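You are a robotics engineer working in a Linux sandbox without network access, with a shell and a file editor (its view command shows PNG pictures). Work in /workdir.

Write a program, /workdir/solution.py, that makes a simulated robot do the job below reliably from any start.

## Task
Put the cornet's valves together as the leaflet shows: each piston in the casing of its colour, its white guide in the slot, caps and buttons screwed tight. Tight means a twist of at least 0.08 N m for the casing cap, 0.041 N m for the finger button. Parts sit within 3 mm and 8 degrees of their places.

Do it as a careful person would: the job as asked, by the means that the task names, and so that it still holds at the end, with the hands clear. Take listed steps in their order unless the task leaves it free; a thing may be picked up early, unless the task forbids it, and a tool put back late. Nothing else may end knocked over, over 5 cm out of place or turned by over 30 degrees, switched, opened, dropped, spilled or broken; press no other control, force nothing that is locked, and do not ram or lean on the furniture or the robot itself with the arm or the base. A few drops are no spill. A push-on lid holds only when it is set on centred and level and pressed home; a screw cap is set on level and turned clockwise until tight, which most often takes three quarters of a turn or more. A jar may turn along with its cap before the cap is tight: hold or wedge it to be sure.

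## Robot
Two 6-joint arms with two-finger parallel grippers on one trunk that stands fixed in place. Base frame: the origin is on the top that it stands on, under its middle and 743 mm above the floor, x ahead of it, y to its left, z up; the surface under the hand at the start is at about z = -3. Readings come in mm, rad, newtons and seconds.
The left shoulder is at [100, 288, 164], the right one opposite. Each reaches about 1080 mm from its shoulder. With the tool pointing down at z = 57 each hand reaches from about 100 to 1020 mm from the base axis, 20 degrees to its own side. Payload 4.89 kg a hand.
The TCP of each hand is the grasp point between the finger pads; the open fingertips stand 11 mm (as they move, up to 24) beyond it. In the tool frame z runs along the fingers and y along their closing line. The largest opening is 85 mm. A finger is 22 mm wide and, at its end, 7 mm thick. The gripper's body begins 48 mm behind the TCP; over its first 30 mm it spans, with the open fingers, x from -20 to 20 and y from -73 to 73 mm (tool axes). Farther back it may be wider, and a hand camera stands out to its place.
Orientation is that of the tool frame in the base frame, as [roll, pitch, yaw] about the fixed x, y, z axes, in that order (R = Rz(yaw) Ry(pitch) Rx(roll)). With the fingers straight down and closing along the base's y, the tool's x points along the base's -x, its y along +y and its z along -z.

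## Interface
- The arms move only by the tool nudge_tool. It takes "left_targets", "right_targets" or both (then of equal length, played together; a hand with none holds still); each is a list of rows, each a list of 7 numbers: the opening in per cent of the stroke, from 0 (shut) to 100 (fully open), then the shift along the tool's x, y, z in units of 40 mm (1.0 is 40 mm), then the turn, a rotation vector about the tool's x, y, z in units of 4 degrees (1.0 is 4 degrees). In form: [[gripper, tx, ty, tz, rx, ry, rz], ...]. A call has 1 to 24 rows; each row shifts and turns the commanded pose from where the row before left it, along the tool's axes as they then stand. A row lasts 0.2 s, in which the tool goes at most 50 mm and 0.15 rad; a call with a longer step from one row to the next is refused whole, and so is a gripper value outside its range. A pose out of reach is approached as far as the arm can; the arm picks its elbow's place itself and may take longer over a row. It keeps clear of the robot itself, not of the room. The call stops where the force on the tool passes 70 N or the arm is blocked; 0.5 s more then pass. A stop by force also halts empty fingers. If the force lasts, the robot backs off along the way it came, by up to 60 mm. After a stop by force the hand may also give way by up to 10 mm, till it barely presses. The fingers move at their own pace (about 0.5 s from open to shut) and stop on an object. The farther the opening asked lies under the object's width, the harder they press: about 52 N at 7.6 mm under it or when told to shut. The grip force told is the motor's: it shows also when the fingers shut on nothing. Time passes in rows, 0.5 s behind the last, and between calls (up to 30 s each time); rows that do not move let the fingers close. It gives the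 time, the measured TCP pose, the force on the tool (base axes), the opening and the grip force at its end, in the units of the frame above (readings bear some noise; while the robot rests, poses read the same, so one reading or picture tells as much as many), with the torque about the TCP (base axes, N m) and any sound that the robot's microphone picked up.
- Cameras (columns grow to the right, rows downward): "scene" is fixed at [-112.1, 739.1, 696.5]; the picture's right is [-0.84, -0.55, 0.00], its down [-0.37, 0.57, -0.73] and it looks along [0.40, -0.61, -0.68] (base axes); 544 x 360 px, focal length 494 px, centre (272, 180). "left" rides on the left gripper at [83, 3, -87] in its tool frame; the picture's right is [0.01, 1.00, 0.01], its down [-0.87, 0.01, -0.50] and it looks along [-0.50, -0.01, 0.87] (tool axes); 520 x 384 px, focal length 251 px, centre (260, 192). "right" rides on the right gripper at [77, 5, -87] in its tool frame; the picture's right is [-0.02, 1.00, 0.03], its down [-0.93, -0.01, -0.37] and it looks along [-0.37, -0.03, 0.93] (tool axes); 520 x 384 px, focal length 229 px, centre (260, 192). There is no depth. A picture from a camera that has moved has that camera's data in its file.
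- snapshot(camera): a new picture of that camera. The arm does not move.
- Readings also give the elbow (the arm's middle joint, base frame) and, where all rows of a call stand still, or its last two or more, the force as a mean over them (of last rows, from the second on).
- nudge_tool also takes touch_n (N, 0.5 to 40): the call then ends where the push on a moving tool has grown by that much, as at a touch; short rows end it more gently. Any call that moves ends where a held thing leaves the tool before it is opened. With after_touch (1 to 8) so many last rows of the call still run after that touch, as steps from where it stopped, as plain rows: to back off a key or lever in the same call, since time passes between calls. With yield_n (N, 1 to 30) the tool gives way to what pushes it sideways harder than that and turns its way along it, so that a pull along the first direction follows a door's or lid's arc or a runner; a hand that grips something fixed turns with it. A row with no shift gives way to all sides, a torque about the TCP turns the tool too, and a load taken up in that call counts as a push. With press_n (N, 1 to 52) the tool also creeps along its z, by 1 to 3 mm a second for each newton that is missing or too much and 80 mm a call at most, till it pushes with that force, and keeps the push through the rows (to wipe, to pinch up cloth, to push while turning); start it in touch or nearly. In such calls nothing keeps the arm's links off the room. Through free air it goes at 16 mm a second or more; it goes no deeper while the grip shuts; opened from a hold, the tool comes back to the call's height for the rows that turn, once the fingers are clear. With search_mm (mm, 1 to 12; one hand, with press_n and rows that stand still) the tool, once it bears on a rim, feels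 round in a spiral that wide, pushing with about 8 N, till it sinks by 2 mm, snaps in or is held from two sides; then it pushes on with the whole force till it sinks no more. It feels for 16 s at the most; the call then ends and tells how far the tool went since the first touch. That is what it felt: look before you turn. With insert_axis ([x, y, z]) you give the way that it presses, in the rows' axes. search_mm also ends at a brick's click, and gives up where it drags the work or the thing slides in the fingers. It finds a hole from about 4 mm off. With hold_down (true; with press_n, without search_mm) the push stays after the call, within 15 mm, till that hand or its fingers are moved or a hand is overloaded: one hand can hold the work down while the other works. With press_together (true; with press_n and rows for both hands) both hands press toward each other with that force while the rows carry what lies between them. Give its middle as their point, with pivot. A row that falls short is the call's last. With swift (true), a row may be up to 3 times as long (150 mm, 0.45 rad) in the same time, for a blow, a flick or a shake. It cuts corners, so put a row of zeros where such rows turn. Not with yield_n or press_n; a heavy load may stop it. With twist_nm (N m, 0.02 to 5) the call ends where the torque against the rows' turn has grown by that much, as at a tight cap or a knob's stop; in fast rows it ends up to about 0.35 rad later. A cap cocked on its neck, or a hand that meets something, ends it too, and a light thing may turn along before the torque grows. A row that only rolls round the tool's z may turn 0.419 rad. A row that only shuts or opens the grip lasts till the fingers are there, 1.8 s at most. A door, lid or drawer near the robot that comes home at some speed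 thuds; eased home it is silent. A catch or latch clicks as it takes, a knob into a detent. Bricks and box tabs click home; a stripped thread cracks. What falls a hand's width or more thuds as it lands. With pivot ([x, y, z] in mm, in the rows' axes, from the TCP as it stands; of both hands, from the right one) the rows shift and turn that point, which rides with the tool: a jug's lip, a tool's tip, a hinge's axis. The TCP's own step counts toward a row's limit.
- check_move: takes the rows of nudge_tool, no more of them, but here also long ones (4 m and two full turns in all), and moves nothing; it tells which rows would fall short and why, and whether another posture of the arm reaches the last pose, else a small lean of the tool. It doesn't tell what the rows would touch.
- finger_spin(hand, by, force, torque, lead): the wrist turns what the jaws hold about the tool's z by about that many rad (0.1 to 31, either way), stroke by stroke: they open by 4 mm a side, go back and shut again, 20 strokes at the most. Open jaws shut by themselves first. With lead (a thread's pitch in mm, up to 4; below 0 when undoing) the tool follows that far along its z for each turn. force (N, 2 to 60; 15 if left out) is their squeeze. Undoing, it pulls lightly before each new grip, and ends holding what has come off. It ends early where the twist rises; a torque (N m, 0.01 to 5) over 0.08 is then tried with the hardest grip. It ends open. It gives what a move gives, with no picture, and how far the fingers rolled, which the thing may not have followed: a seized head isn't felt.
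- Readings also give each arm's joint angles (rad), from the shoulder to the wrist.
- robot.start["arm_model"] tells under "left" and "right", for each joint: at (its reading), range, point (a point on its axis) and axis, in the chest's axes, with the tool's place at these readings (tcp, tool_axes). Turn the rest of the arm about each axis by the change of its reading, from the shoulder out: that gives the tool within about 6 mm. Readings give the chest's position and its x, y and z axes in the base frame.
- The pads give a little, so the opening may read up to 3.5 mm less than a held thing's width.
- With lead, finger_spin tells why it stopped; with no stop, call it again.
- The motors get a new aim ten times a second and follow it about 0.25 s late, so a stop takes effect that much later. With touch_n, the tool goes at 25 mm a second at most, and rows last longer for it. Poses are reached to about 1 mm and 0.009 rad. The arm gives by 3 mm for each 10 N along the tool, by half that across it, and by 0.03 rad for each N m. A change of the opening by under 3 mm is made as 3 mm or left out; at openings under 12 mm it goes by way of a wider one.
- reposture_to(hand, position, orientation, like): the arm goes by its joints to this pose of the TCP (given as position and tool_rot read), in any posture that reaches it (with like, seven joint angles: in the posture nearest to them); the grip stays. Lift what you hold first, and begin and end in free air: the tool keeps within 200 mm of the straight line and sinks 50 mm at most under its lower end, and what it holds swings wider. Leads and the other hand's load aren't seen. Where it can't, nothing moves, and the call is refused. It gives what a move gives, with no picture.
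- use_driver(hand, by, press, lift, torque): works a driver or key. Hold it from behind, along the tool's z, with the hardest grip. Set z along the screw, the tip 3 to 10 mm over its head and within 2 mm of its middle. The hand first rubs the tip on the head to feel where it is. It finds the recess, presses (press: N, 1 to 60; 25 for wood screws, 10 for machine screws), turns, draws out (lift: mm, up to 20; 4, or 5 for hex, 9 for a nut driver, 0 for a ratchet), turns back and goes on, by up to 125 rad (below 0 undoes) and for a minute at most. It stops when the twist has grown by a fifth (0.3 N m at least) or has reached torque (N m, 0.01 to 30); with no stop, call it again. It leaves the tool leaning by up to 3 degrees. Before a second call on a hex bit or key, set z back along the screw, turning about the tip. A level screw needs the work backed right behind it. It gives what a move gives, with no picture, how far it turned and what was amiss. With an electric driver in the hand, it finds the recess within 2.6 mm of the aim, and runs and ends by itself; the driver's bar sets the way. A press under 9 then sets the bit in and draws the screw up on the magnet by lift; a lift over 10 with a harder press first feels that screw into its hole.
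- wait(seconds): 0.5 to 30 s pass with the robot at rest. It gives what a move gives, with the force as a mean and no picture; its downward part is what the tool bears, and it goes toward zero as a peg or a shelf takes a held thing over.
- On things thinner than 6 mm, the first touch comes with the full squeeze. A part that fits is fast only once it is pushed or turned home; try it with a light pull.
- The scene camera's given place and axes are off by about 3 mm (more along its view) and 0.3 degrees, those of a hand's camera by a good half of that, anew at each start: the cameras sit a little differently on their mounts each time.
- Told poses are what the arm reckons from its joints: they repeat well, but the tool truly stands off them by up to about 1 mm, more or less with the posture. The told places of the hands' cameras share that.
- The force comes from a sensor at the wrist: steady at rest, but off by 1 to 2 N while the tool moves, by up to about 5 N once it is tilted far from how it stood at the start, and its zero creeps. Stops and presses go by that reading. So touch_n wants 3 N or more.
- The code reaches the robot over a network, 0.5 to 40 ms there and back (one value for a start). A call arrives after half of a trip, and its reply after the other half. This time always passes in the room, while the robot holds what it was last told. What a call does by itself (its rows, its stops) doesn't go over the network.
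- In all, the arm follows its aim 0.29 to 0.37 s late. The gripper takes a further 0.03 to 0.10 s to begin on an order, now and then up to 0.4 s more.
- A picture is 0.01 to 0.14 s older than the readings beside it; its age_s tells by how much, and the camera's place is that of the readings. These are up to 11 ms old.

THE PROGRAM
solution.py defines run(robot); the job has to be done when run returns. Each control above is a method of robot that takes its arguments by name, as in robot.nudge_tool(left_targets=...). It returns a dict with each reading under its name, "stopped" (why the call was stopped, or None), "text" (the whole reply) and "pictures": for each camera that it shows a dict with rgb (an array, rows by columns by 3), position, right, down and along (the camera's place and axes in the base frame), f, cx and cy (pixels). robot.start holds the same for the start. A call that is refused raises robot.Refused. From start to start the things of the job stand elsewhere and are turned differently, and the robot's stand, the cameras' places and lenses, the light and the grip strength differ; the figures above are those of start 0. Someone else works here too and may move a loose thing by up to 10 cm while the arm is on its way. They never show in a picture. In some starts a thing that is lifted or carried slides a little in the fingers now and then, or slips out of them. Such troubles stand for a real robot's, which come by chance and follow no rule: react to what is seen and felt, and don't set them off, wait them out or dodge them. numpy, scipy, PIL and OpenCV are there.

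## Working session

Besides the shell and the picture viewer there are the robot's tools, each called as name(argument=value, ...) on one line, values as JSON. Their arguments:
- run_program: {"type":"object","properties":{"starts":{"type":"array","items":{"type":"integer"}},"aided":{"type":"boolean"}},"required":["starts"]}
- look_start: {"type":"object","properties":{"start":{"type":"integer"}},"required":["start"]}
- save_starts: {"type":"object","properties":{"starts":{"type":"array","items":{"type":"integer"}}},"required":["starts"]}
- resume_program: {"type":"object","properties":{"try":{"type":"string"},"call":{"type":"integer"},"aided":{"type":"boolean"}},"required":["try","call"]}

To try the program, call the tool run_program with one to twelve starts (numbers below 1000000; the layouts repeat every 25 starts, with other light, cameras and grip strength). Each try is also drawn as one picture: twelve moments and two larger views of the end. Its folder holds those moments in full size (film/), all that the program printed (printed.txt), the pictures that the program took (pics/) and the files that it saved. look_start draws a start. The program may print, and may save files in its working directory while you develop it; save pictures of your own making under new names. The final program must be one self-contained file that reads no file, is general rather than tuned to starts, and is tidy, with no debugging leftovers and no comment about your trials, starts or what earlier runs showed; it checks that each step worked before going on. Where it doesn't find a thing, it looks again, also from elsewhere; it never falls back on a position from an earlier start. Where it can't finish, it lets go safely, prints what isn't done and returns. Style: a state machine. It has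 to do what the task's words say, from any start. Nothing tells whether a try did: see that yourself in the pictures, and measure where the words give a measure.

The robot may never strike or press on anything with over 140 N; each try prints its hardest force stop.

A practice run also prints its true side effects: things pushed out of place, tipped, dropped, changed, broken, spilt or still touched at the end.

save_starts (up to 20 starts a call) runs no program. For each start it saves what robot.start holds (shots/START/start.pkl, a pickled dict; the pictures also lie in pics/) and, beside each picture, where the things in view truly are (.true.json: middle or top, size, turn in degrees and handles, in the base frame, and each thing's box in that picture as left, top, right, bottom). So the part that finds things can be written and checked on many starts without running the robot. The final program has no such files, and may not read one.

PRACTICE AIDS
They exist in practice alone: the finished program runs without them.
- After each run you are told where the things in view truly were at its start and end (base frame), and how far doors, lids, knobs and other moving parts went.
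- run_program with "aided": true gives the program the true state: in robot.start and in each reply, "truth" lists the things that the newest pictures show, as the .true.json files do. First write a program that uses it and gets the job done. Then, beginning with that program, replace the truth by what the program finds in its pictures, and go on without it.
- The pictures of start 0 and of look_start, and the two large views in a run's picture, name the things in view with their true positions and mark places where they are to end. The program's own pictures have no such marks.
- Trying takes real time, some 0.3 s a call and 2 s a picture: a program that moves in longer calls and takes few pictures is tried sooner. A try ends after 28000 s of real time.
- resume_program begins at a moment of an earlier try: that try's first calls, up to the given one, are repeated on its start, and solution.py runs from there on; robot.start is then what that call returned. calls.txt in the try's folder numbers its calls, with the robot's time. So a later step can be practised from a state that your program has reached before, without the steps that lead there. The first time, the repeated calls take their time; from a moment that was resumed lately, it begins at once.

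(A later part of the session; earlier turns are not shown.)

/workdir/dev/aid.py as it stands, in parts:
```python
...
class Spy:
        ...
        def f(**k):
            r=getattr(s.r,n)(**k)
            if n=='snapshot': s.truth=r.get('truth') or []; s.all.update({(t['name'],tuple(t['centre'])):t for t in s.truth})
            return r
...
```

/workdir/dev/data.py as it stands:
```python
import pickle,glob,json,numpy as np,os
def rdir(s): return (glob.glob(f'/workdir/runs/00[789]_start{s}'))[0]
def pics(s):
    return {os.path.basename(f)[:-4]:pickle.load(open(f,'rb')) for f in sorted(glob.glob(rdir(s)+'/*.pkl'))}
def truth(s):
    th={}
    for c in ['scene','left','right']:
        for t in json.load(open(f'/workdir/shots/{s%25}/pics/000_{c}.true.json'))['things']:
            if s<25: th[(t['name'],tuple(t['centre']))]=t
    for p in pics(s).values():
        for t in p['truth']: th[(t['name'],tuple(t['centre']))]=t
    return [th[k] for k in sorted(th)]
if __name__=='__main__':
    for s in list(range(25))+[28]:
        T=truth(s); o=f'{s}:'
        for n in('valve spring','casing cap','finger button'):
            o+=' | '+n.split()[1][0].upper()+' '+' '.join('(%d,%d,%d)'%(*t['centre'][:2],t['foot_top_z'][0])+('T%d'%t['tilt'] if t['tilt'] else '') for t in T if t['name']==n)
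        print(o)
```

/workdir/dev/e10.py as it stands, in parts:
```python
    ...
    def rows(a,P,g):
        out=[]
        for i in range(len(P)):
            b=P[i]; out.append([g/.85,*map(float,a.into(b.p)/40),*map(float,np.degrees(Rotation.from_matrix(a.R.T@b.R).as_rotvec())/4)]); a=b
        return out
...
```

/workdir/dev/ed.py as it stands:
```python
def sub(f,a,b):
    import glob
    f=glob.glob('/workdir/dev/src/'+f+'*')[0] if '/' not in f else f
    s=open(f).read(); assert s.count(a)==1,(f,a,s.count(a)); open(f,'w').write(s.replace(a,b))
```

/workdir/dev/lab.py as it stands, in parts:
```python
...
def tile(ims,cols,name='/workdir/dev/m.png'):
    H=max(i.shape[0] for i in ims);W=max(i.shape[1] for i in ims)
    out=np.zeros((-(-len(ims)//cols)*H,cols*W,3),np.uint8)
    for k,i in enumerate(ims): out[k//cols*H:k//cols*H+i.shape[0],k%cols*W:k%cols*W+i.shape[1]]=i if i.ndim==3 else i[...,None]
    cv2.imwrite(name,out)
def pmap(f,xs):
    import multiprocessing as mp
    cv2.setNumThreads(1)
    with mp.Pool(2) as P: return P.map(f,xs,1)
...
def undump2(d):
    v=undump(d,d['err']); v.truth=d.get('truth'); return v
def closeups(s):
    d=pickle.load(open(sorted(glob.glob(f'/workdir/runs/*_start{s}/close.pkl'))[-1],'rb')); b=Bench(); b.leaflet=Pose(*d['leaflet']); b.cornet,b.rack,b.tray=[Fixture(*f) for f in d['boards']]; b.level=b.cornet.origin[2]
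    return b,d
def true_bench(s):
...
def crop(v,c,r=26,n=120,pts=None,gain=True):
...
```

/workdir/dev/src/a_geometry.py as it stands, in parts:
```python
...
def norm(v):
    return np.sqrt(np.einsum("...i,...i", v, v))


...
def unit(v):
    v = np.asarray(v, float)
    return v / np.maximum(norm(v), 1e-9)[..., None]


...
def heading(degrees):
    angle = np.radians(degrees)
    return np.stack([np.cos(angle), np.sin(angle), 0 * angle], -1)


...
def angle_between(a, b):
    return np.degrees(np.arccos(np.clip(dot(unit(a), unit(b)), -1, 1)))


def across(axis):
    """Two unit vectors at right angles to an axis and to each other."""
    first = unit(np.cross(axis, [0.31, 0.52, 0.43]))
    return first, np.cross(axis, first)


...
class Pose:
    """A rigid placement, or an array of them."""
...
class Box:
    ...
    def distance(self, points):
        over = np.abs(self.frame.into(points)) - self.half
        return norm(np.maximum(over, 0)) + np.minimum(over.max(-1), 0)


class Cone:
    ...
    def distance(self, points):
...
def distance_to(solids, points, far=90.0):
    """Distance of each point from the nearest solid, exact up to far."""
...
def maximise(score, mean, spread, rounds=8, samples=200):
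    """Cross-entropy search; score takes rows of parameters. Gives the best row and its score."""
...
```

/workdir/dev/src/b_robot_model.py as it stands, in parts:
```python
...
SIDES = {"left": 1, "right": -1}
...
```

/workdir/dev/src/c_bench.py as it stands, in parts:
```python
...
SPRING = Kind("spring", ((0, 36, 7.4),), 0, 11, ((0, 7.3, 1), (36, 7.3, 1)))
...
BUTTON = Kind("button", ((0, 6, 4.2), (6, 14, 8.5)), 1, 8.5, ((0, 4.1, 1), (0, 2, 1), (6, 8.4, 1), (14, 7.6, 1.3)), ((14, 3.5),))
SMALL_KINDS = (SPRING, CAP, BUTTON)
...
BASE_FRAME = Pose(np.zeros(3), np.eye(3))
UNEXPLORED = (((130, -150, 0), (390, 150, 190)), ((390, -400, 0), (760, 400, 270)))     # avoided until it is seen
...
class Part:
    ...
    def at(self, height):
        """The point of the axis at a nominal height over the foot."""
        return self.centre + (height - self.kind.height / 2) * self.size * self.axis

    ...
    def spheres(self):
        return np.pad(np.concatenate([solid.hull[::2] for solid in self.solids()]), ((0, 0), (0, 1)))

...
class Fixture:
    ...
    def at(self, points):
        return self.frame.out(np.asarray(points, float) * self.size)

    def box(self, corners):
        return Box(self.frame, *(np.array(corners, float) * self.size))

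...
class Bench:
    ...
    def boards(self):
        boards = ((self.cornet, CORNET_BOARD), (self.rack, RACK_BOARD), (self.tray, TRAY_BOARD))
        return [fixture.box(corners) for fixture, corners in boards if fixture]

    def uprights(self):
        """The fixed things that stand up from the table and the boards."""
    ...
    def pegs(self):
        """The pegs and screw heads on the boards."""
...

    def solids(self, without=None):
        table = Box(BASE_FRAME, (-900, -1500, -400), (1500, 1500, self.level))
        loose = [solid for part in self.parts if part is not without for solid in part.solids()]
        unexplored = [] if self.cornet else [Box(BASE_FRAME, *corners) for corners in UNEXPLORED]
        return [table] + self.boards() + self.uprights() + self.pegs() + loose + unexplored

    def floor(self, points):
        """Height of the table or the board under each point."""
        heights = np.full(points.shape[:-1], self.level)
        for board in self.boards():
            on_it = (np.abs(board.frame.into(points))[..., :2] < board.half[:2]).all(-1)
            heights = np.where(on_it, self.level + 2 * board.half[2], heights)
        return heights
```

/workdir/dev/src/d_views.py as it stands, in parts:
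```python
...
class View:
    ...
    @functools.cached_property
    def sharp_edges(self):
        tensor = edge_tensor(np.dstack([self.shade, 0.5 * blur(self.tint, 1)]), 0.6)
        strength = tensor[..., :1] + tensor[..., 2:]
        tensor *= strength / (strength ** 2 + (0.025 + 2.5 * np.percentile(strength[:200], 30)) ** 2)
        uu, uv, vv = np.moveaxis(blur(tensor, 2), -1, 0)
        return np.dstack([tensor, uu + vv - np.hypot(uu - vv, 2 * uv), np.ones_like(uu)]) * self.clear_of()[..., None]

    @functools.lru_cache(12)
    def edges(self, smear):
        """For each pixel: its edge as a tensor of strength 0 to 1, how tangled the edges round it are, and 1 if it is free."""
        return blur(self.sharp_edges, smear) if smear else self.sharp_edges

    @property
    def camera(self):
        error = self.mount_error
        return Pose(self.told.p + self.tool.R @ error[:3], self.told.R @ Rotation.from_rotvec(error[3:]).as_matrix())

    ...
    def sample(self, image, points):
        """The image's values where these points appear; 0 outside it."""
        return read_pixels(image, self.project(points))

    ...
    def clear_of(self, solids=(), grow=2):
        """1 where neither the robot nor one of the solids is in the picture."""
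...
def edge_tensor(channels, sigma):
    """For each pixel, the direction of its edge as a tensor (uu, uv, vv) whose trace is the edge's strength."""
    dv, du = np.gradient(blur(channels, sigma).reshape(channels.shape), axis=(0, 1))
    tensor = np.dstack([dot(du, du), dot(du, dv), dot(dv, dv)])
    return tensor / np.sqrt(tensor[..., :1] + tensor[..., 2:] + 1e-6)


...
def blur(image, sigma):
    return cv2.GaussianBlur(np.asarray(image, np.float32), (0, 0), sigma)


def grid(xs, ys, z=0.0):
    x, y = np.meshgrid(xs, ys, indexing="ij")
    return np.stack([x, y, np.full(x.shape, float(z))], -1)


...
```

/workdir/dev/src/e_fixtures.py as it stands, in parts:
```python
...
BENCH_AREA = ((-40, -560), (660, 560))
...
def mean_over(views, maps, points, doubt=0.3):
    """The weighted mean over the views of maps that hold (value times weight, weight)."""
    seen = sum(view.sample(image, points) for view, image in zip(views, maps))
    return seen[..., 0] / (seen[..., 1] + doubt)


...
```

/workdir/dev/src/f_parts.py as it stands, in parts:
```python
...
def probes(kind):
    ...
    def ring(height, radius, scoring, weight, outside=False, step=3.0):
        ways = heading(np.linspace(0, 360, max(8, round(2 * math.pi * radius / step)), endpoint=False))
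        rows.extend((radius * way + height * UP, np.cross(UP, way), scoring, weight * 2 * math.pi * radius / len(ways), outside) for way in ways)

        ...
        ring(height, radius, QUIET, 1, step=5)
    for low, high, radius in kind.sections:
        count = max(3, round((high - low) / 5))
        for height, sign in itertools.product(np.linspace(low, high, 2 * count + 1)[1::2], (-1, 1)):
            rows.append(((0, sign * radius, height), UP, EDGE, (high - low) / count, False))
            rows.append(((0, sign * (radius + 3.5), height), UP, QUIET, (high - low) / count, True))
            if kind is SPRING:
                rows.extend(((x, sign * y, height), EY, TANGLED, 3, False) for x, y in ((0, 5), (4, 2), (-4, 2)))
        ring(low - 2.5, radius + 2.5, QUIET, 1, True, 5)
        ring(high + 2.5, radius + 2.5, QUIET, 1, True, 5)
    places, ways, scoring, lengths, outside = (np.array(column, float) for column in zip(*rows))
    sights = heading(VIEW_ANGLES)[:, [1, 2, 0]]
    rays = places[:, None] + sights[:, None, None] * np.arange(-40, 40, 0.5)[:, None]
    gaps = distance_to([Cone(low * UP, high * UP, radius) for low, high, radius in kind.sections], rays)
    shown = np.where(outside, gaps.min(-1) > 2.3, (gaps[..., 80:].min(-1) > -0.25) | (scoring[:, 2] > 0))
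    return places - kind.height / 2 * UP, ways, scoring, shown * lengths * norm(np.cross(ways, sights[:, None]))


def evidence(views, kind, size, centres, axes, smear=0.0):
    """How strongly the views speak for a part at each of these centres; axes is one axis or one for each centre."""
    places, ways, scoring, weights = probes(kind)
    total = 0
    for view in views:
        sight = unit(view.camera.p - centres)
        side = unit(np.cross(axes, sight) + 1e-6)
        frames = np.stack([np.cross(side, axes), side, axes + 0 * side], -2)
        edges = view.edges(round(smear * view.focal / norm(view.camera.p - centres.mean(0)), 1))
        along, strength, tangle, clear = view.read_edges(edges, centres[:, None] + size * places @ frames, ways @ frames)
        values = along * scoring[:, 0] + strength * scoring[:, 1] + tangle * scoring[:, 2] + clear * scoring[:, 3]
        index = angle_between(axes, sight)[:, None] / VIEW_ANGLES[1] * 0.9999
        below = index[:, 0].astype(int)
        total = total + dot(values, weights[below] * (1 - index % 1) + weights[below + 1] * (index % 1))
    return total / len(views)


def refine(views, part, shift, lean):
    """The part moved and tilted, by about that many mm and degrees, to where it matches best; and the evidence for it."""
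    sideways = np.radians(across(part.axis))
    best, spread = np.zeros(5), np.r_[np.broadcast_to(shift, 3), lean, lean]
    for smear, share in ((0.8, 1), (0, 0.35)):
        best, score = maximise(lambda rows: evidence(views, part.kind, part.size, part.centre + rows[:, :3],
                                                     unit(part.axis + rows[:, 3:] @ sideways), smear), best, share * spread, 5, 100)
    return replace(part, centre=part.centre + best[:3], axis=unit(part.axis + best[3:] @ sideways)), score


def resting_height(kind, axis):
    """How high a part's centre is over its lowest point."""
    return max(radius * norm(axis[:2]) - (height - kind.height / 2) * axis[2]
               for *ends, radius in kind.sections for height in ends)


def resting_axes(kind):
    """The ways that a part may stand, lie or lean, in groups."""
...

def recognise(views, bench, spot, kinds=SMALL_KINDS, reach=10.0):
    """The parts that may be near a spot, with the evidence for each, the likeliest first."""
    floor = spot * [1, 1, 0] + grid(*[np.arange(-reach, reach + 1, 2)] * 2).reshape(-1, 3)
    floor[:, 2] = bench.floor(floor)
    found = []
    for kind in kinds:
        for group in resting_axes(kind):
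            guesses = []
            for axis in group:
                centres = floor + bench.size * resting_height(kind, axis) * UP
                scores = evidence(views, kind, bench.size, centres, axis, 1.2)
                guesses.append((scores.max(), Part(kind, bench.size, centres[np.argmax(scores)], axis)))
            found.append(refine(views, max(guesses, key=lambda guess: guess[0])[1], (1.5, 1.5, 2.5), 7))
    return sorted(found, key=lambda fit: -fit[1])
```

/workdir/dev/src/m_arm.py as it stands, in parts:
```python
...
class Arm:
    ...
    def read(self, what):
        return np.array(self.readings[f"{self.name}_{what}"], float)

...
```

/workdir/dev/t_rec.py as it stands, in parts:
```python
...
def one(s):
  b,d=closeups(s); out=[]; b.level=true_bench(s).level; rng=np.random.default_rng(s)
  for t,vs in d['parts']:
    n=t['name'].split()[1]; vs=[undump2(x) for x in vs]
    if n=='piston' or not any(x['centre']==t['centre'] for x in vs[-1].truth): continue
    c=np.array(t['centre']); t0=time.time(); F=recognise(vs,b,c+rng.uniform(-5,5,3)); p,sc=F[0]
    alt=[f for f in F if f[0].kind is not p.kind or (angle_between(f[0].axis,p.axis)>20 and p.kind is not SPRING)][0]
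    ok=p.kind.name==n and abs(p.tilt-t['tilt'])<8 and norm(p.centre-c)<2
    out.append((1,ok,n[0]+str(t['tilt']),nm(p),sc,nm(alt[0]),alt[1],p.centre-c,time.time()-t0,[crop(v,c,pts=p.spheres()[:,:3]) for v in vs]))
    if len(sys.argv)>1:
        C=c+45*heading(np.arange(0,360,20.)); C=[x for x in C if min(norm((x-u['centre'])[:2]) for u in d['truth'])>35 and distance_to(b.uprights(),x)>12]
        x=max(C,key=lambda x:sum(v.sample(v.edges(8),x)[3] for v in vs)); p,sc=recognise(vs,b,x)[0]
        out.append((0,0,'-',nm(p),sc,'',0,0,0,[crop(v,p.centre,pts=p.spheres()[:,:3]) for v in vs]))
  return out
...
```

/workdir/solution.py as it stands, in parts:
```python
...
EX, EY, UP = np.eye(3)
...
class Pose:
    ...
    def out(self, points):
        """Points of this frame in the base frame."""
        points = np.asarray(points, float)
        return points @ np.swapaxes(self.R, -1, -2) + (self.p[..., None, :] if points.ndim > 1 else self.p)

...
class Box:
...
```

View /workdir/dev/m.png

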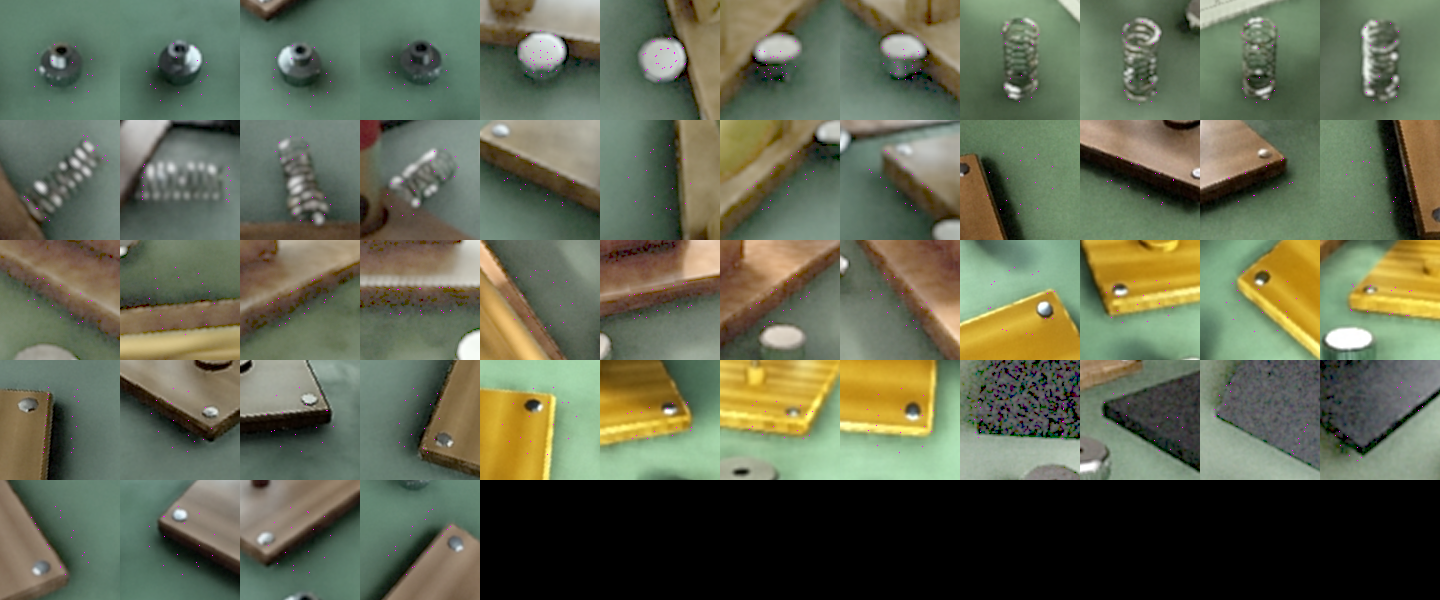

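```bash
cd /workdir && cat >> dev/lab.py <<'E'
def survey(s): return [undump2(x) for x in pickle.load(open(sorted(glob.glob(f'/workdir/runs/*_start{s}/survey.pkl'))[-1],'rb')).values()]
SET=[2,3,5,9,12,14,21,22,24]
E
cat > dev/t.py <<'E'
exec(open('dev/lab.py').read())
ims=[]
for s in (24,):
    b,d=closeups(s); b.level=true_bench(s).level; V=survey(s); g=grid(np.arange(-110,640,1.),np.arange(-600,600,1.),0)
    acc=[]
    for v in V:
        w=v.sample(v.clear_of(b.uprights()[3:]),g)>.99; c=v.sample(v.rgb,g).astype(np.float32); c[~w]=np.nan; acc.append(c)
    im=np.nan_to_num(np.nanmedian(acc,0)).astype(np.uint8)[...,::-1].copy()
    for sd in(1,-1): cv2.rectangle(im,(600+420*sd-100,110+60-100),(600+420*sd+100,110+60+100),(0,255,255),1)
    cv2.circle(im,(600,110),54,(0,255,255),1); ims.append(im)
tile(ims,1)
E
python -W ignore dev/t.py
```

```text
(no output)
```

View /workdir/dev/m.png

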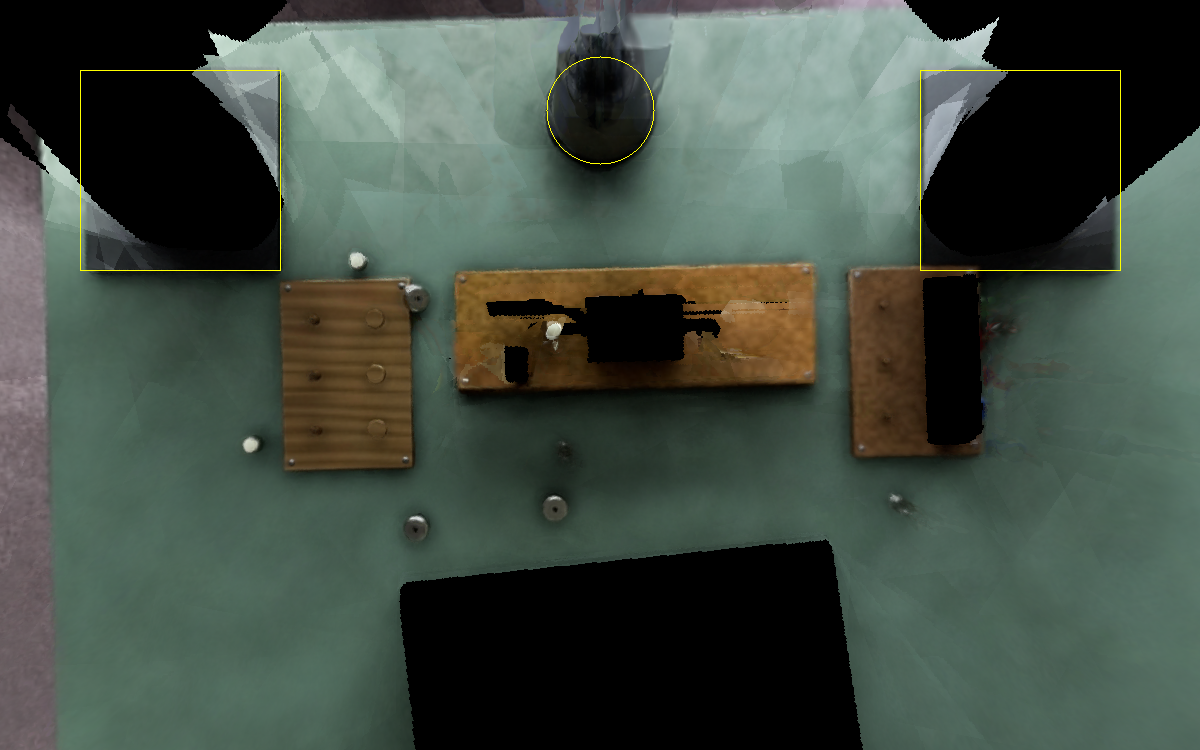

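```bash
cd /workdir && python - <<'E'
exec(open('/workdir/dev/ed.py').read())
sub('c_',"""        return [fixture.box(corners) for fixture, corners in boards if fixture]
""","""        plates = [Box(BASE_FRAME, (x - 100, y - 100, self.level), (x + 100, y + 100, max(0, self.level))) for x, y, _ in map(arm_base, (1, -1))]
        return plates + [fixture.box(corners) for fixture, corners in boards if fixture]
""")
E
cat > dev/t.py <<'E'
exec(open('dev/lab.py').read())
def one(s):
    b,d=closeups(s); b.level=true_bench(s).level; V=survey(s); g=grid(*(np.arange(low, high, 3) for low, high in zip(*BENCH_AREA))); g[...,2]=b.floor(g); t0=time.time()
    M=[]
    for v in V:
        c=v.clear_of(b.uprights()); M.append(np.dstack([v.edges(1.5)[...,3]*c,c]))
    S=np.max([mean_over(V,M,g+h*UP,1.) for h in(6,12,20)],0)
    pk=(S==ndimage.maximum_filter(S,7))&(S>.05); C=g[pk][np.argsort(-S[pk])]; sc=np.sort(S[pk])[::-1]
    T=[t for t in d['truth'] if 'piston' not in t['name']]; o=[]
    for t in T:
        i=norm((C-t['centre'])[:,:2]).argmin(); o.append((i,'%d:%s%.2f/%d'%(i,t['name'].split()[1][0],sc[i],norm((C[i]-t['centre'])[:2]))))
    print(s,len(C),' '.join(x for _,x in sorted(o)),'%.1f'%(time.time()-t0))
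    im=cv2.applyColorMap(np.clip(S*600,0,255).astype(np.uint8),cv2.COLORMAP_TURBO)
    for t in T: cv2.circle(im,(int((t['centre'][1]+560)/3),int((t['centre'][0]+40)/3)),8,(255,255,255),1)
    return im
tile(pmap(one,SET),3)
E
OMP_NUM_THREADS=1 python -W ignore dev/t.py
```

```text
3 255 0:b0.61/3 1:s0.59/3 3:b0.57/6 7:s0.55/5 18:c0.44/3 20:s0.43/5 23:b0.43/8 24:c0.42/2 31:c0.39/1 0.7
5 245 0:s0.62/2 1:s0.62/4 2:b0.59/3 5:s0.55/2 15:c0.49/1 17:c0.49/2 18:c0.49/1 21:b0.47/10 32:b0.40/8 0.7
14 319 0:s0.58/4 1:b0.56/2 2:s0.55/3 4:s0.52/5 12:c0.48/0 14:c0.47/1 23:b0.42/12 29:c0.38/9 37:b0.33/9 0.6
22 240 0:s0.60/2 1:s0.56/7 6:s0.52/2 12:c0.46/13 15:c0.46/1 24:b0.41/11 26:c0.40/11 30:b0.37/8 33:b0.35/9 0.6
2 260 0:s0.63/1 1:s0.60/2 3:b0.58/3 5:s0.54/4 6:c0.54/12 15:c0.49/1 17:b0.49/7 21:b0.47/11 23:c0.45/1 0.7
9 202 0:s0.58/4 4:b0.52/6 7:s0.49/1 8:s0.49/7 15:c0.47/2 20:c0.43/1 24:c0.41/15 30:b0.38/6 39:b0.35/2 0.6
12 317 0:s0.56/5 1:s0.55/1 2:s0.55/3 3:b0.54/3 15:b0.46/7 19:c0.44/2 20:c0.44/2 25:c0.42/2 43:b0.34/7 0.7
21 229 0:s0.61/6 1:s0.60/2 2:s0.58/3 3:b0.55/2 11:c0.50/2 17:c0.47/2 19:b0.47/9 25:c0.44/2 28:b0.42/6 0.6
24 202 0:s0.59/1 1:s0.56/2 4:s0.54/4 5:c0.53/13 14:b0.49/9 15:c0.48/1 16:c0.48/1 21:b0.44/8 35:b0.38/12 0.6
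```

View /workdir/dev/m.png

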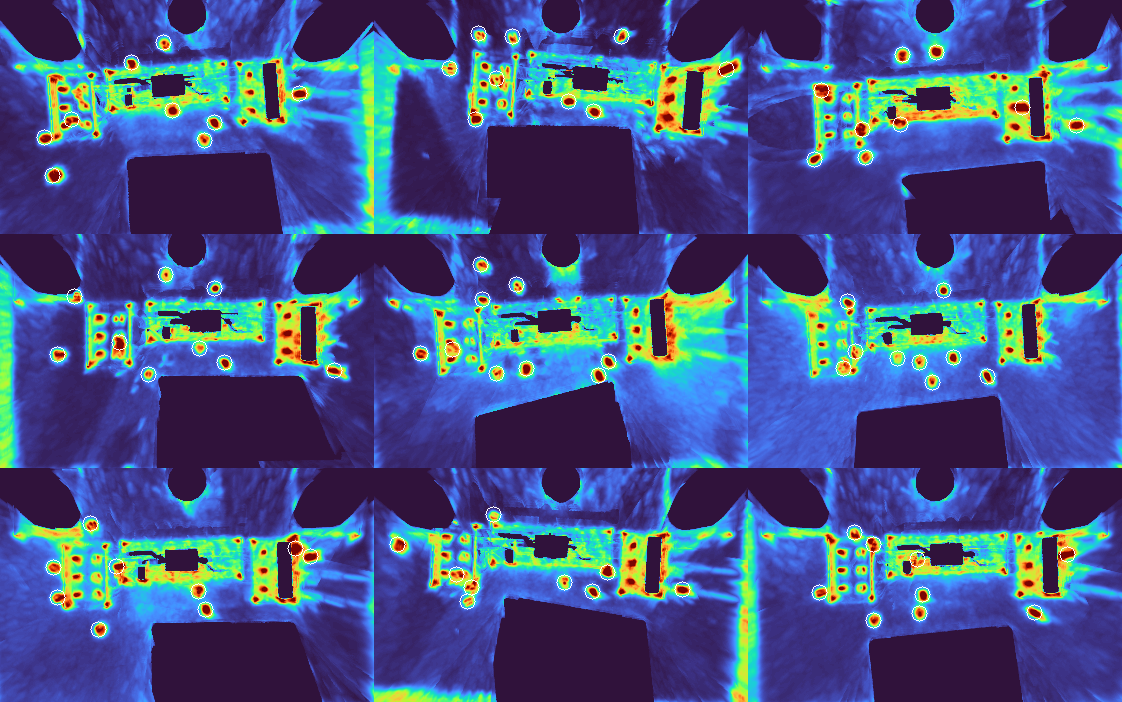

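```bash
cd /workdir && python - <<'E'
s=open('dev/src/f_parts.py').read()
a=s.index("def refine("); b=s.index("def resting_height(")
s=s[:a]+'''def refine(views, part, shift, lean, supports=()):
    """The part moved and tilted, by about that many mm and degrees, to where it matches best; and the evidence for it.

    With supports, it has to rest on them.
    """
    sideways = np.radians(across(part.axis))
    hull = part.spheres()[:, :3] - part.centre

    def score(rows, smear):
        centres, tilts = part.centre + rows[:, :3], rows[:, 3:] @ sideways
        total = evidence(views, part.kind, part.size, centres, unit(part.axis + tilts), smear)
        if supports:
            turns = Rotation.from_rotvec(np.cross(part.axis, unit(part.axis + tilts))).as_matrix()
            gaps = distance_to(supports, Pose(centres, turns).out(hull), 12.0).min(-1)
            total -= 6 * np.maximum(np.abs(gaps) - 1.2, 0) + np.minimum(norm(rows[:, 3:]) * 0.4, 3)
        return total

    best, spread = np.zeros(5), np.r_[np.broadcast_to(shift, 3), lean, lean]
    for smear, share in ((0.8, 1), (0, 0.35)):
        best, strength = maximise(lambda rows: score(rows, smear), best, share * spread, 5, 100)
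    return replace(part, centre=part.centre + best[:3], axis=unit(part.axis + best[3:] @ sideways)), strength


'''+s[b:]
a=s.index("def recognise(")
s=s[:a]+'''def best_guess(views, bench, spot, kind, axes, reach):
    """The best match for a part that rests near a spot with one of these axes, and the evidence for it."""
    floor = spot * [1, 1, 0] + grid(*[np.arange(-reach, reach + 1, 2)] * 2).reshape(-1, 3)
    floor[:, 2] = bench.floor(floor)
    axes = np.repeat(axes, len(floor), 0)
    centres = np.resize(floor, axes.shape) + bench.size * np.outer(resting_height(kind, axes), UP)
    scores = evidence(views, kind, bench.size, centres, axes, 1.0)
    return Part(kind, bench.size, centres[np.argmax(scores)], axes[np.argmax(scores)]), scores.max()


def recognise(views, bench, spot, kinds=SMALL_KINDS, reach=10.0):
    """The parts that may be near a spot, with the evidence for each, the likeliest first."""
    supports = [solid for solid in bench.fixed() if solid.distance(spot) < 80]
    found = [refine(views, best_guess(views, bench, spot, kind, axes, reach)[0], (1.5, 1.5, 2), 7, supports)
             for kind in kinds for axes in resting_axes(kind)]
    return sorted(found, key=lambda fit: -fit[1])
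'''
s=s.replace('''    return max(radius * norm(axis[:2]) - (height - kind.height / 2) * axis[2]
               for *ends, radius in kind.sections for height in ends)''','''    return np.max([radius * norm(axis[..., :2]) - (height - kind.height / 2) * axis[..., 2]
                   for *ends, radius in kind.sections for height in ends], 0)''')
open('dev/src/f_parts.py','w').write(s)
exec(open('/workdir/dev/ed.py').read())
sub('c_','''    def solids(self, without=None):
        table = Box(BASE_FRAME, (-900, -1500, -400), (1500, 1500, self.level))
        loose = [solid for part in self.parts if part is not without for solid in part.solids()]
        unexplored = [] if self.cornet else [Box(BASE_FRAME, *corners) for corners in UNEXPLORED]
        return [table] + self.boards() + self.uprights() + self.pegs() + loose + unexplored
''','''    def fixed(self):
        table = Box(BASE_FRAME, (-900, -1500, -400), (1500, 1500, self.level))
        unexplored = [] if self.cornet else [Box(BASE_FRAME, *corners) for corners in UNEXPLORED]
        return [table] + self.boards() + self.uprights() + self.pegs() + unexplored

    def solids(self, without=None):
        return self.fixed() + [solid for part in self.parts if part is not without for solid in part.solids()]
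''')
E
cat > dev/t_det.py <<'E'
exec(open('dev/lab.py').read())
def one(s):
    b,d=closeups(s); b.level=true_bench(s).level; V=survey(s); g=grid(*(np.arange(low, high, 3) for low, high in zip(*BENCH_AREA))); g[...,2]=b.floor(g); t0=time.time()
    M=[]
    for v in V:
        c=v.clear_of(b.uprights()); M.append(np.dstack([v.edges(1.5)[...,3]*c,c]))
    S=np.max([mean_over(V,M,g+h*UP,1.) for h in(6,12,20)],0)
    pk=(S==ndimage.maximum_filter(S,7))&(S>.05); C=g[pk][np.argsort(-S[pk])][:70]; R=[]
    for c in C:
        vs=sorted([v for v,m in zip(V,M) if v.sample(m,c+8*UP)[1]>.9],key=lambda v:norm(v.camera.p-c))[:8]
        if vs: R.append(max([best_guess(vs,b,c,k,[UP],10) for k in SMALL_KINDS],key=lambda f:f[1]))
    R.sort(key=lambda f:-f[1]); T=[t for t in d['truth'] if 'piston' not in t['name']]; o=''
    for i,(p,sc) in enumerate(R):
        t=[t for t in T if norm((p.centre-t['centre'])[:2])<12]
        if t: o+=' [%d]%s%s>%s%d'%(i,t[0]['name'].split()[1][0],t[0]['tilt'] or '',p.kind.name[0],sc); T.remove(t[0])
        elif i<14: o+=' %s%d'%(p.kind.name[0],sc)
    print(s,o,len(T),'%.1f'%(time.time()-t0))
pmap(one,SET)
E
sed -i 's/    @functools.lru_cache(12)/    @functools.lru_cache(48)/' dev/src/d_views.py; sed -i 's/edges = view.edges(round(smear \* view.focal \/ norm(view.camera.p - centres.mean(0)), 1))/edges = view.edges(round(2 * smear * view.focal \/ norm(view.camera.p - centres.mean(0))) \/ 2)/' dev/src/f_parts.py
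OMP_NUM_THREADS=1 python -W ignore dev/t_det.py;OMP_NUM_THREADS=1 python dev/t_rec.py n
```

```text
2  [0]c>c68 [1]c>c68 [2]c>c49 [3]s>s42 [4]s>s41 [5]b>b34 [6]s>s29 [7]b>b28 [8]b90>s14 c10 b7 c6 s6 b6 0 2.2
5  [0]c>c51 [1]b>b43 [2]c>c41 [3]s>s39 [4]s>s35 [5]s>s28 s26 [7]b>b26 b18 [9]b180>c17 [10]c25>c14 c10 s7 s5 0 2.1
14  [0]c>c59 [1]c>c57 [2]s>s45 [3]b>b43 [4]s>s35 [5]s>s32 [6]b>b29 [7]c24>c20 [8]b180>b15 s11 s6 s3 s1 s1 0 1.6
22  [0]c>c69 [1]s>s46 [2]b>b45 [3]b>b45 [4]s>s39 [5]c>c39 c39 [7]b>b26 [8]s>s22 s18 [10]c25>c17 b14 b5 s4 0 1.6
3  [0]c>c66 [1]c>c53 [2]c>c50 [3]s>s44 [4]s>s36 [5]s>s36 [6]b>b30 s22 c17 c16 s16 s12 [12]b90>s8 s7 [21]b90>b0 0 2.2
9  [0]c>c70 [1]s>s44 [2]b>b44 [3]b>b43 [4]c>c42 [5]s>s38 [6]s>s32 [7]c>c30 s28 s21 s6 s6 s3 [13]b90>s3 0 1.9
12  [0]c>c61 [1]c>c59 [2]c>c56 [3]s>s41 [4]s>s38 [5]b>b34 [6]b>b30 b30 [8]s>s27 c27 [10]b180>b19 s13 s2 b0 0 1.7
21  [0]c>c80 [1]c>c61 [2]c>c46 [3]s>s40 [4]b>b40 b38 [6]b>b34 [7]s>s31 [8]s>s21 s9 s4 s3 [12]b180>s2 s1 0 1.6
24  [0]c>c59 [1]c>c57 [2]b>b40 [3]b>b39 [4]s>s35 [5]s>s30 c7 [7]c27>c7 s5 s5 [10]b>b4 s1 b0 s0 1 1.7
s [-0.05 -0.05 -0.32] [0.37 0.48 0.48] !!s90>s92:35/b149:4 s1:42/b165:4 s1:42/b154:1 s0:46/b155:7 s2:46/b176:8 s1:50/b1:10 s0:51/b1:6 s1:52/b156:3 s1:52/c89:10 s1:54/b1:7 s1:55/b179:8 s0:55/b159:11 s0:56/b155:6 s2:56/c104:5 s0:58/c179:5 s0:58/b179:9 s1:59/b0:18 s1:65/b154:14 s0:65/b178:9 s0:68/c179:7 s0:69/b0:11 s0:70/b2:13 s0:71/b153:9 s0:73/c89:8 s0:75/b156:9 s0:75/b155:9 s0:79/b1:18
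c [-0.11 -0.06 -0.3 ] [0.42 0.38 0.37] !!c0>c2:32/c176:16 c0:61/c177:29 c24:63/c173:27 c24:65/c178:23 c26:69/c2:26 c0:70/c178:51 c0:74/c25:23 c0:79/c179:45 c26:80/c179:29 c2:82/c179:38 c0:85/c178:42 c1:85/c179:44 c0:89/c179:48 c0:90/c179:49 c0:92/c179:43 c0:93/c179:48 c0:93/c179:52 c2:94/c179:52 c0:95/c179:50 c1:95/c179:48 c0:98/c179:54 c0:98/c179:54 c0:100/c178:59 c0:103/c179:53 c0:105/c179:59 c0:109/c179:65
b [-0.17 -0.1  -0.32] [0.49 0.37 0.47] b88:13/b3:2 b89:16/c148:10 b85:17/c179:12 b178:17/s91:12 b89:29/c155:8 b1:32/b20:26 b1:33/b162:11 b176:34/c179:13 b177:34/c10:24 b177:36/c22:18 b0:37/b153:14 b1:37/c171:16 b0:37/b154:14 b0:39/b160:15 b1:40/b154:10 b0:42/c169:22 b0:43/c175:24 b2:43/c165:21 b2:44/b159:21 b0:44/c179:11 b3:44/b150:17 b0:44/b157:15 b1:44/b175:20 b0:44/b158:20 b1:45/b150:18 b0:47/b104:15 b1:49/b151:20
neg c136:24 c143:13 c135:13 c92:12 c106:12 c119:11 c155:10 c157:9 c88:9 c134:9 c99:8 c139:8 c178:8 c134:8 c153:8 c140:7 c112:6 c177:5 c152:5 c136:5 c154:5 c143:5 c136:4 c90:4 c89:4 time 0.7200691908597946
```

```bash
cd /workdir && cat > dev/t.py <<'E'
exec(open('dev/lab.py').read())
def one(s):
  b,d=closeups(s); out=[]; b.level=true_bench(s).level
  for t,vs in d['parts']:
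    if not(('button' in t['name'] and t['tilt']) or t['centre'][1]<-480): continue
    vs=[undump2(x) for x in vs]; c=np.array(t['centre']); p,sc=recognise(vs,b,c)[0]
    if sc>20 and p.kind is BUTTON: continue
    print(s,c,p.centre-c,sc,[int(evidence([v],p.kind,p.size,p.centre[None],p.axis)[0]) for v in vs])
    out+=[crop(v,c,18,150,pts=np.concatenate([x.hull for x in p.solids()])) for v in vs]
    for v in vs:
        e=v.edges(0); v.rgb=np.repeat(((e[...,0]+e[...,2])*255).astype(np.uint8)[...,None],3,2); out.append(crop(v,c,18,150,gain=False))
  return out
tile(sum(pmap(one,SET),[]),8)
E
OMP_NUM_THREADS=1 python -W ignore dev/t.py
```

```text
9 [ 284. -201.    9.] [ 0.06 -0.14  0.29] 13.21885888736231 [13, 22, 4, 15]
21 [ 256. -210.    1.] [ 0.42 -0.34 -0.52] 17.97549476448479 [8, 13, 29, 22]
3 [263.  24.   5.] [ 0.01 -0.23  0.36] 17.906506207932672 [41, 25, 8, 5]
3 [ 317. -257.    5.] [0.54 0.83 0.21] 16.32102972740159 [18, 17, 5, 23]
22 [ 189. -490.    3.] [-0.35  0.18 -0.21] 70.63003865058475 [77, 58, 77]
```

View /workdir/dev/m.png

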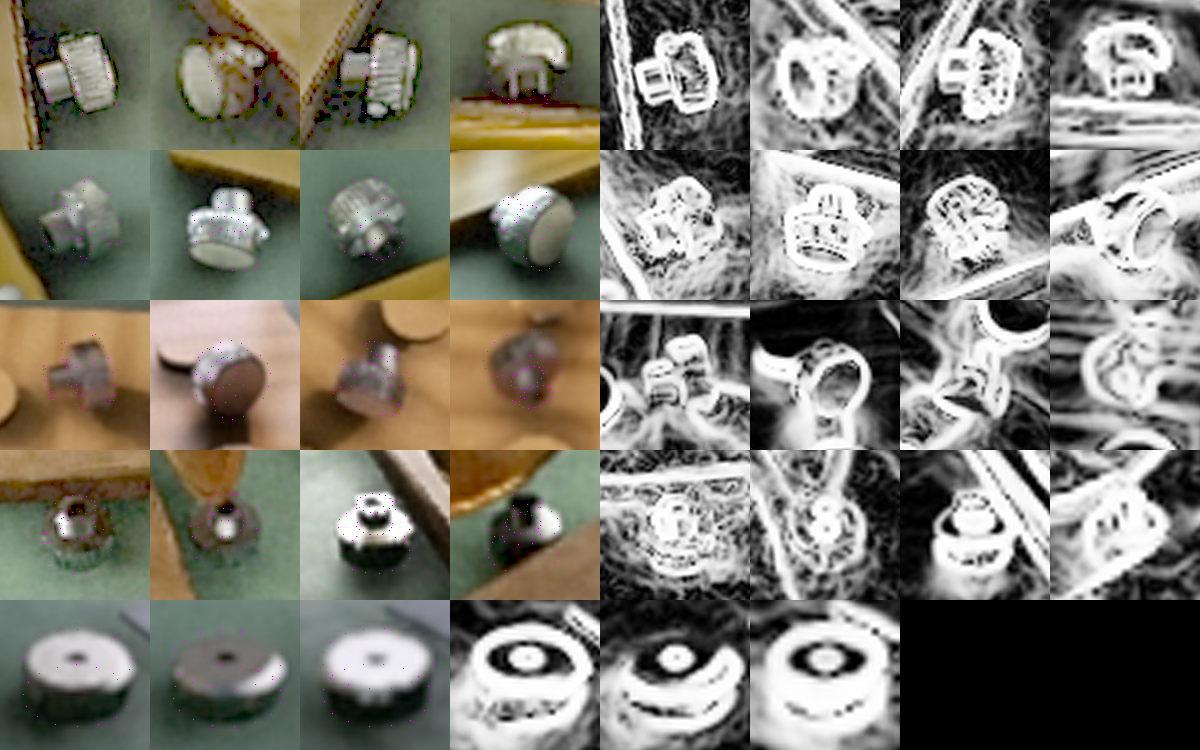

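```bash
cd /workdir && cat > dev/t.py <<'E'
exec(open('dev/lab.py').read())
def mk(hp,base,noise,loc,ch):
    def f(self):
        C=np.dstack([self.shade, ch * blur(self.tint, 1)]); tensor = edge_tensor(C-hp*blur(C,3), 0.6)
        strength = tensor[..., :1] + tensor[..., 2:]
        tensor *= strength / (strength ** 2 + (base + noise * np.percentile(strength[:200], 30)) ** 2+(loc*blur(strength,3)[...,None])**2)
        uu, uv, vv = np.moveaxis(blur(tensor, 2), -1, 0)
        return np.dstack([tensor, uu + vv - np.hypot(uu - vv, 2 * uv), np.ones_like(uu)]) * self.clear_of()[..., None]
    return f
def prep(s):
  b,d=closeups(s); out=[]; b.level=true_bench(s).level
  for t,raw in d['parts']:
    vs=[undump2(x) for x in raw]; c=np.array(t['centre'])
    if 'piston' in t['name'] or not any(x['centre']==t['centre'] for x in vs[-1].truth): continue
    F=recognise(vs,b,c); p=F[0][0]; alt=[f[0] for f in F if f[0].kind is not p.kind or (angle_between(f[0].axis,p.axis)>35 and p.kind is not SPRING)][:3]
    C=c+45*heading(np.arange(0,360,20.)); C=[x for x in C if min(norm((x-u['centre'])[:2]) for u in d['truth'])>35 and distance_to(b.uprights(),x)>12]
    x=max(C,key=lambda x:sum(v.sample(v.edges(8),x)[3] for v in vs)); neg=[f[0] for f in recognise(vs,b,x)[:2]]; row=[]
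    sup=[q for q in b.fixed() if q.distance(c)<90]
    for P in PS:
        vs=[undump2(x) for x in raw]
        for v in vs: v.sharp_edges=mk(*P)(v)
        r=[refine(vs,q,.6,2,sup)[1] for q in [p]+alt+neg]; row.append((r[0],max(r[1:4]),max(r[4:])))
    out.append((p.kind.name[0]+('t' if p.tilt>60 else ''),row))
  return out
PS=[(0,.025,2.5,0,.5),(0,.04,3,0,.5),(0,.025,2.5,1,.5),(.7,.02,2,0,.5),(.7,.02,2,.7,.5),(.7,.012,1.5,1,.5),(.7,.02,2,.7,1),(1,.02,2,.7,1)]
O=sum(pmap(prep,SET),[])
for i,P in enumerate(PS):
    o=str(P); N=np.sort([r[i][2] for _,r in O])[::-1]
    for k in('s','c','b','bt'):
        X=np.array([r[i] for n,r in O if n==k or n==k+'t'=='st']); o+=' | %s min %d med %d gap %d'%(k,X[:,0].min(),np.median(X[:,0]),(X[:,0]-X[:,1]).min())
    print(o,N[[0,1,4,10]].round())
E
OMP_NUM_THREADS=1 python -W ignore dev/t.py
```

```text
(0, 0.025, 2.5, 0, 0.5) | s min 36 med 57 gap 30 | c min 33 med 90 gap 15 | b min 32 med 44 gap 10 | bt min 14 med 25 gap 2 [28. 19. 14. 11.]
(0, 0.04, 3, 0, 0.5) | s min 31 med 53 gap 26 | c min 35 med 91 gap 16 | b min 36 med 46 gap 13 | bt min 14 med 27 gap 4 [28. 19. 15. 11.]
(0, 0.025, 2.5, 1, 0.5) | s min 8 med 20 gap 7 | c min 27 med 67 gap 12 | b min 29 med 33 gap 11 | bt min 9 med 18 gap 7 [18. 13.  9.  5.]
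(0.7, 0.02, 2, 0, 0.5) | s min 41 med 60 gap 33 | c min 27 med 92 gap 11 | b min 21 med 42 gap -9 | bt min 14 med 25 gap -3 [22. 15. 12.  9.]
(0.7, 0.02, 2, 0.7, 0.5) | s min 18 med 33 gap 14 | c min 26 med 79 gap 13 | b min 23 med 36 gap 4 | bt min 13 med 23 gap 6 [18. 12.  8.  5.]
(0.7, 0.012, 1.5, 1, 0.5) | s min 8 med 20 gap 6 | c min 23 med 68 gap 11 | b min 20 med 32 gap 5 | bt min 10 med 19 gap 9 [14.  9.  6.  4.]
(0.7, 0.02, 2, 0.7, 1) | s min 18 med 33 gap 14 | c min 26 med 80 gap 14 | b min 22 med 37 gap 3 | bt min 14 med 23 gap 6 [17. 12.  9.  6.]
(1, 0.02, 2, 0.7, 1) | s min 17 med 32 gap 13 | c min 24 med 76 gap 13 | b min 16 med 34 gap -1 | bt min 12 med 22 gap 6 [11.  8.  6.  5.]
```

```bash
cd /workdir && python - <<'E'
exec(open('/workdir/dev/ed.py').read())
s=open('dev/src/d_views.py').read()
a=s.index("        tensor = edge_tensor(np.dstack([self.shade"); b=s.index("    @functools.lru_cache")
s=s[:a]+'''        colour = np.dstack([self.shade, 0.8 * blur(self.tint, 1)])
        tensor = edge_tensor(colour - 0.5 * blur(colour, 3), 0.6)
        strength = tensor[..., :1] + tensor[..., 2:]
        scale = strength ** 2 + (0.025 + 2.2 * np.percentile(strength[:200], 30)) ** 2
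        uu, uv, vv = np.moveaxis(blur(tensor * strength / scale, 2), -1, 0)
        tensor *= strength / (scale + 0.5 * blur(strength, 3)[..., None] ** 2)
        return np.dstack([tensor, uu + vv - np.hypot(uu - vv, 2 * uv), np.ones_like(uu)]) * self.clear_of()[..., None]

'''+s[b:]
open('dev/src/d_views.py','w').write(s)
sub('f_',"""        ring(low - 2.5""","""        ring(low - 2.5""")
sub('f_',"""    places, ways, scoring, lengths, outside =""","""    if kind is BUTTON:
        ring(6, 5.5, TANGLED, 1)
    places, ways, scoring, lengths, outside =""")
sub('f_',"| (scoring[:, 2] > 0))","| (scoring[:, 2] > 0) & (kind is SPRING))")
sub('dev/t_rec.py',"    out.append((1,ok","    if not ok: print(s,c,p.centre-c,[int(evidence([v],p.kind,p.size,p.centre[None],p.axis)[0]) for v in vs],vs[0].mount_error[:3])\n    out.append((1,ok")
E
OMP_NUM_THREADS=1 python dev/t_rec.py n
```

```text
9 [ 146. -338.   -2.] [ 0.7  -0.37  7.36] [98, 0, 14, 0] [ 3.02 -1.06 -2.49]
24 [218. 399.   0.] [ 0.23  2.54 -0.21] [38, 24, 38, 27] [1.76 1.34 0.58]
s [-0.09 -0.03 -0.22] [0.36 0.48 0.43] !!s90>s91:31/b156:7 s1:36/b177:2 s0:37/b156:6 s0:41/b1:9 s1:42/b175:5 s0:43/b179:5 s0:44/b156:2 s0:44/b177:6 s0:45/b1:5 s0:47/b155:10 s1:49/b155:3 s0:49/b178:7 s0:49/b179:7 s0:50/b175:7 s1:51/b88:3 s0:52/b179:7 s0:54/b155:7 s0:54/b0:14 s0:57/b178:8 s0:58/b1:8 s0:59/b154:9 s0:59/b153:9 s0:59/b159:7 s0:65/b0:14 s0:65/b155:9 s0:65/b179:7 s0:66/b155:9
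c [-0.08 -0.06 -0.31] [0.39 0.39 0.35] !!c0>c1:27/c178:13 c0:55/c178:28 c24:56/c3:20 c24:59/c178:15 c0:63/c25:15 c2:64/c178:46 c25:64/c179:16 c1:67/c179:33 c25:68/c179:22 c1:72/c179:27 c0:73/c179:34 c1:74/c179:34 c0:80/c179:42 c0:80/c179:42 c1:82/c179:39 c0:83/c179:42 c0:83/c179:44 c0:84/c179:36 c0:85/c179:41 c1:86/c179:44 c0:87/c178:46 c0:89/c179:47 c0:92/c179:48 c0:96/c179:47 c0:96/c179:51 c0:101/c179:49
b [-0.15 -0.11 -0.28] [0.46 0.42 0.43] b88:16/b152:4 b91:16/b1:7 b179:18/s91:13 b86:21/b26:6 b1:26/b22:22 b88:26/c155:9 b177:30/b0:5 b176:33/c16:14 b2:33/b149:11 b0:34/b162:7 b178:34/c21:10 b0:35/b150:13 b1:35/b145:7 b3:36/c160:16 b0:36/b23:22 b1:37/c169:13 b0:37/b157:14 b1:39/b155:14 b0:39/b164:15 b1:40/b176:16 b0:41/b146:16 b0:41/c160:12 b1:41/b159:9 b0:42/b147:13 b1:42/b164:15 b2:42/b151:15 b1:43/b147:12
neg c137:17 c153:10 c132:10 c82:8 c135:7 c154:7 c134:6 c120:5 c150:5 s93:5 c156:5 c140:4 c91:4 c98:3 c144:3 c142:3 c88:3 b100:3 c157:3 s87:3 c135:2 c141:2 b178:2 s89:2 c89:2 time 0.7802438199520111
```

View /workdir/dev/m.png

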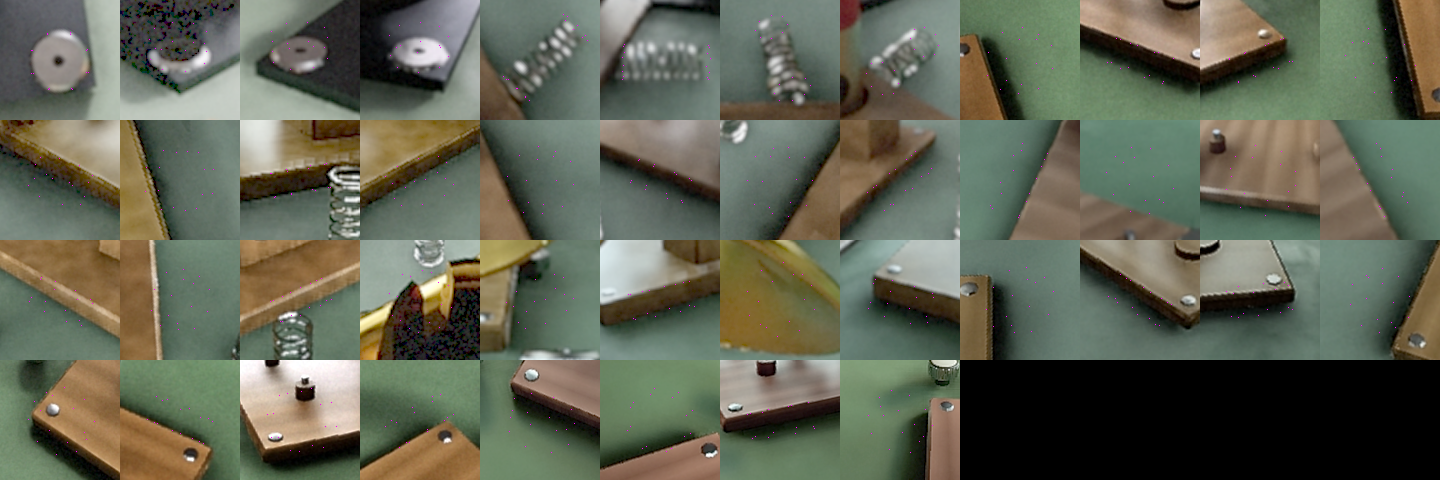

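```bash
cd /workdir && python - <<'E'
exec(open('/workdir/dev/ed.py').read())
sub('c_',"""        plates = [Box(BASE_FRAME, (x - 100, y - 100, self.level), (x + 100, y + 100, max(0, self.level))) for x, y, _ in map(arm_base, (1, -1))]
        return plates + [""","""        return [""")
E
cat > dev/t.py <<'E'
exec(open('dev/lab.py').read())
ims=[]
for s in (2,9,24):
    b,d=closeups(s)
    for h in SIDES: ims+=[crop(undump2(x),b.cornet.at((0,0,128)),48,200) for x in d['casings'][h]][:4]
tile(ims,8)
E
python dev/t.py
```

```text
(no output)
```

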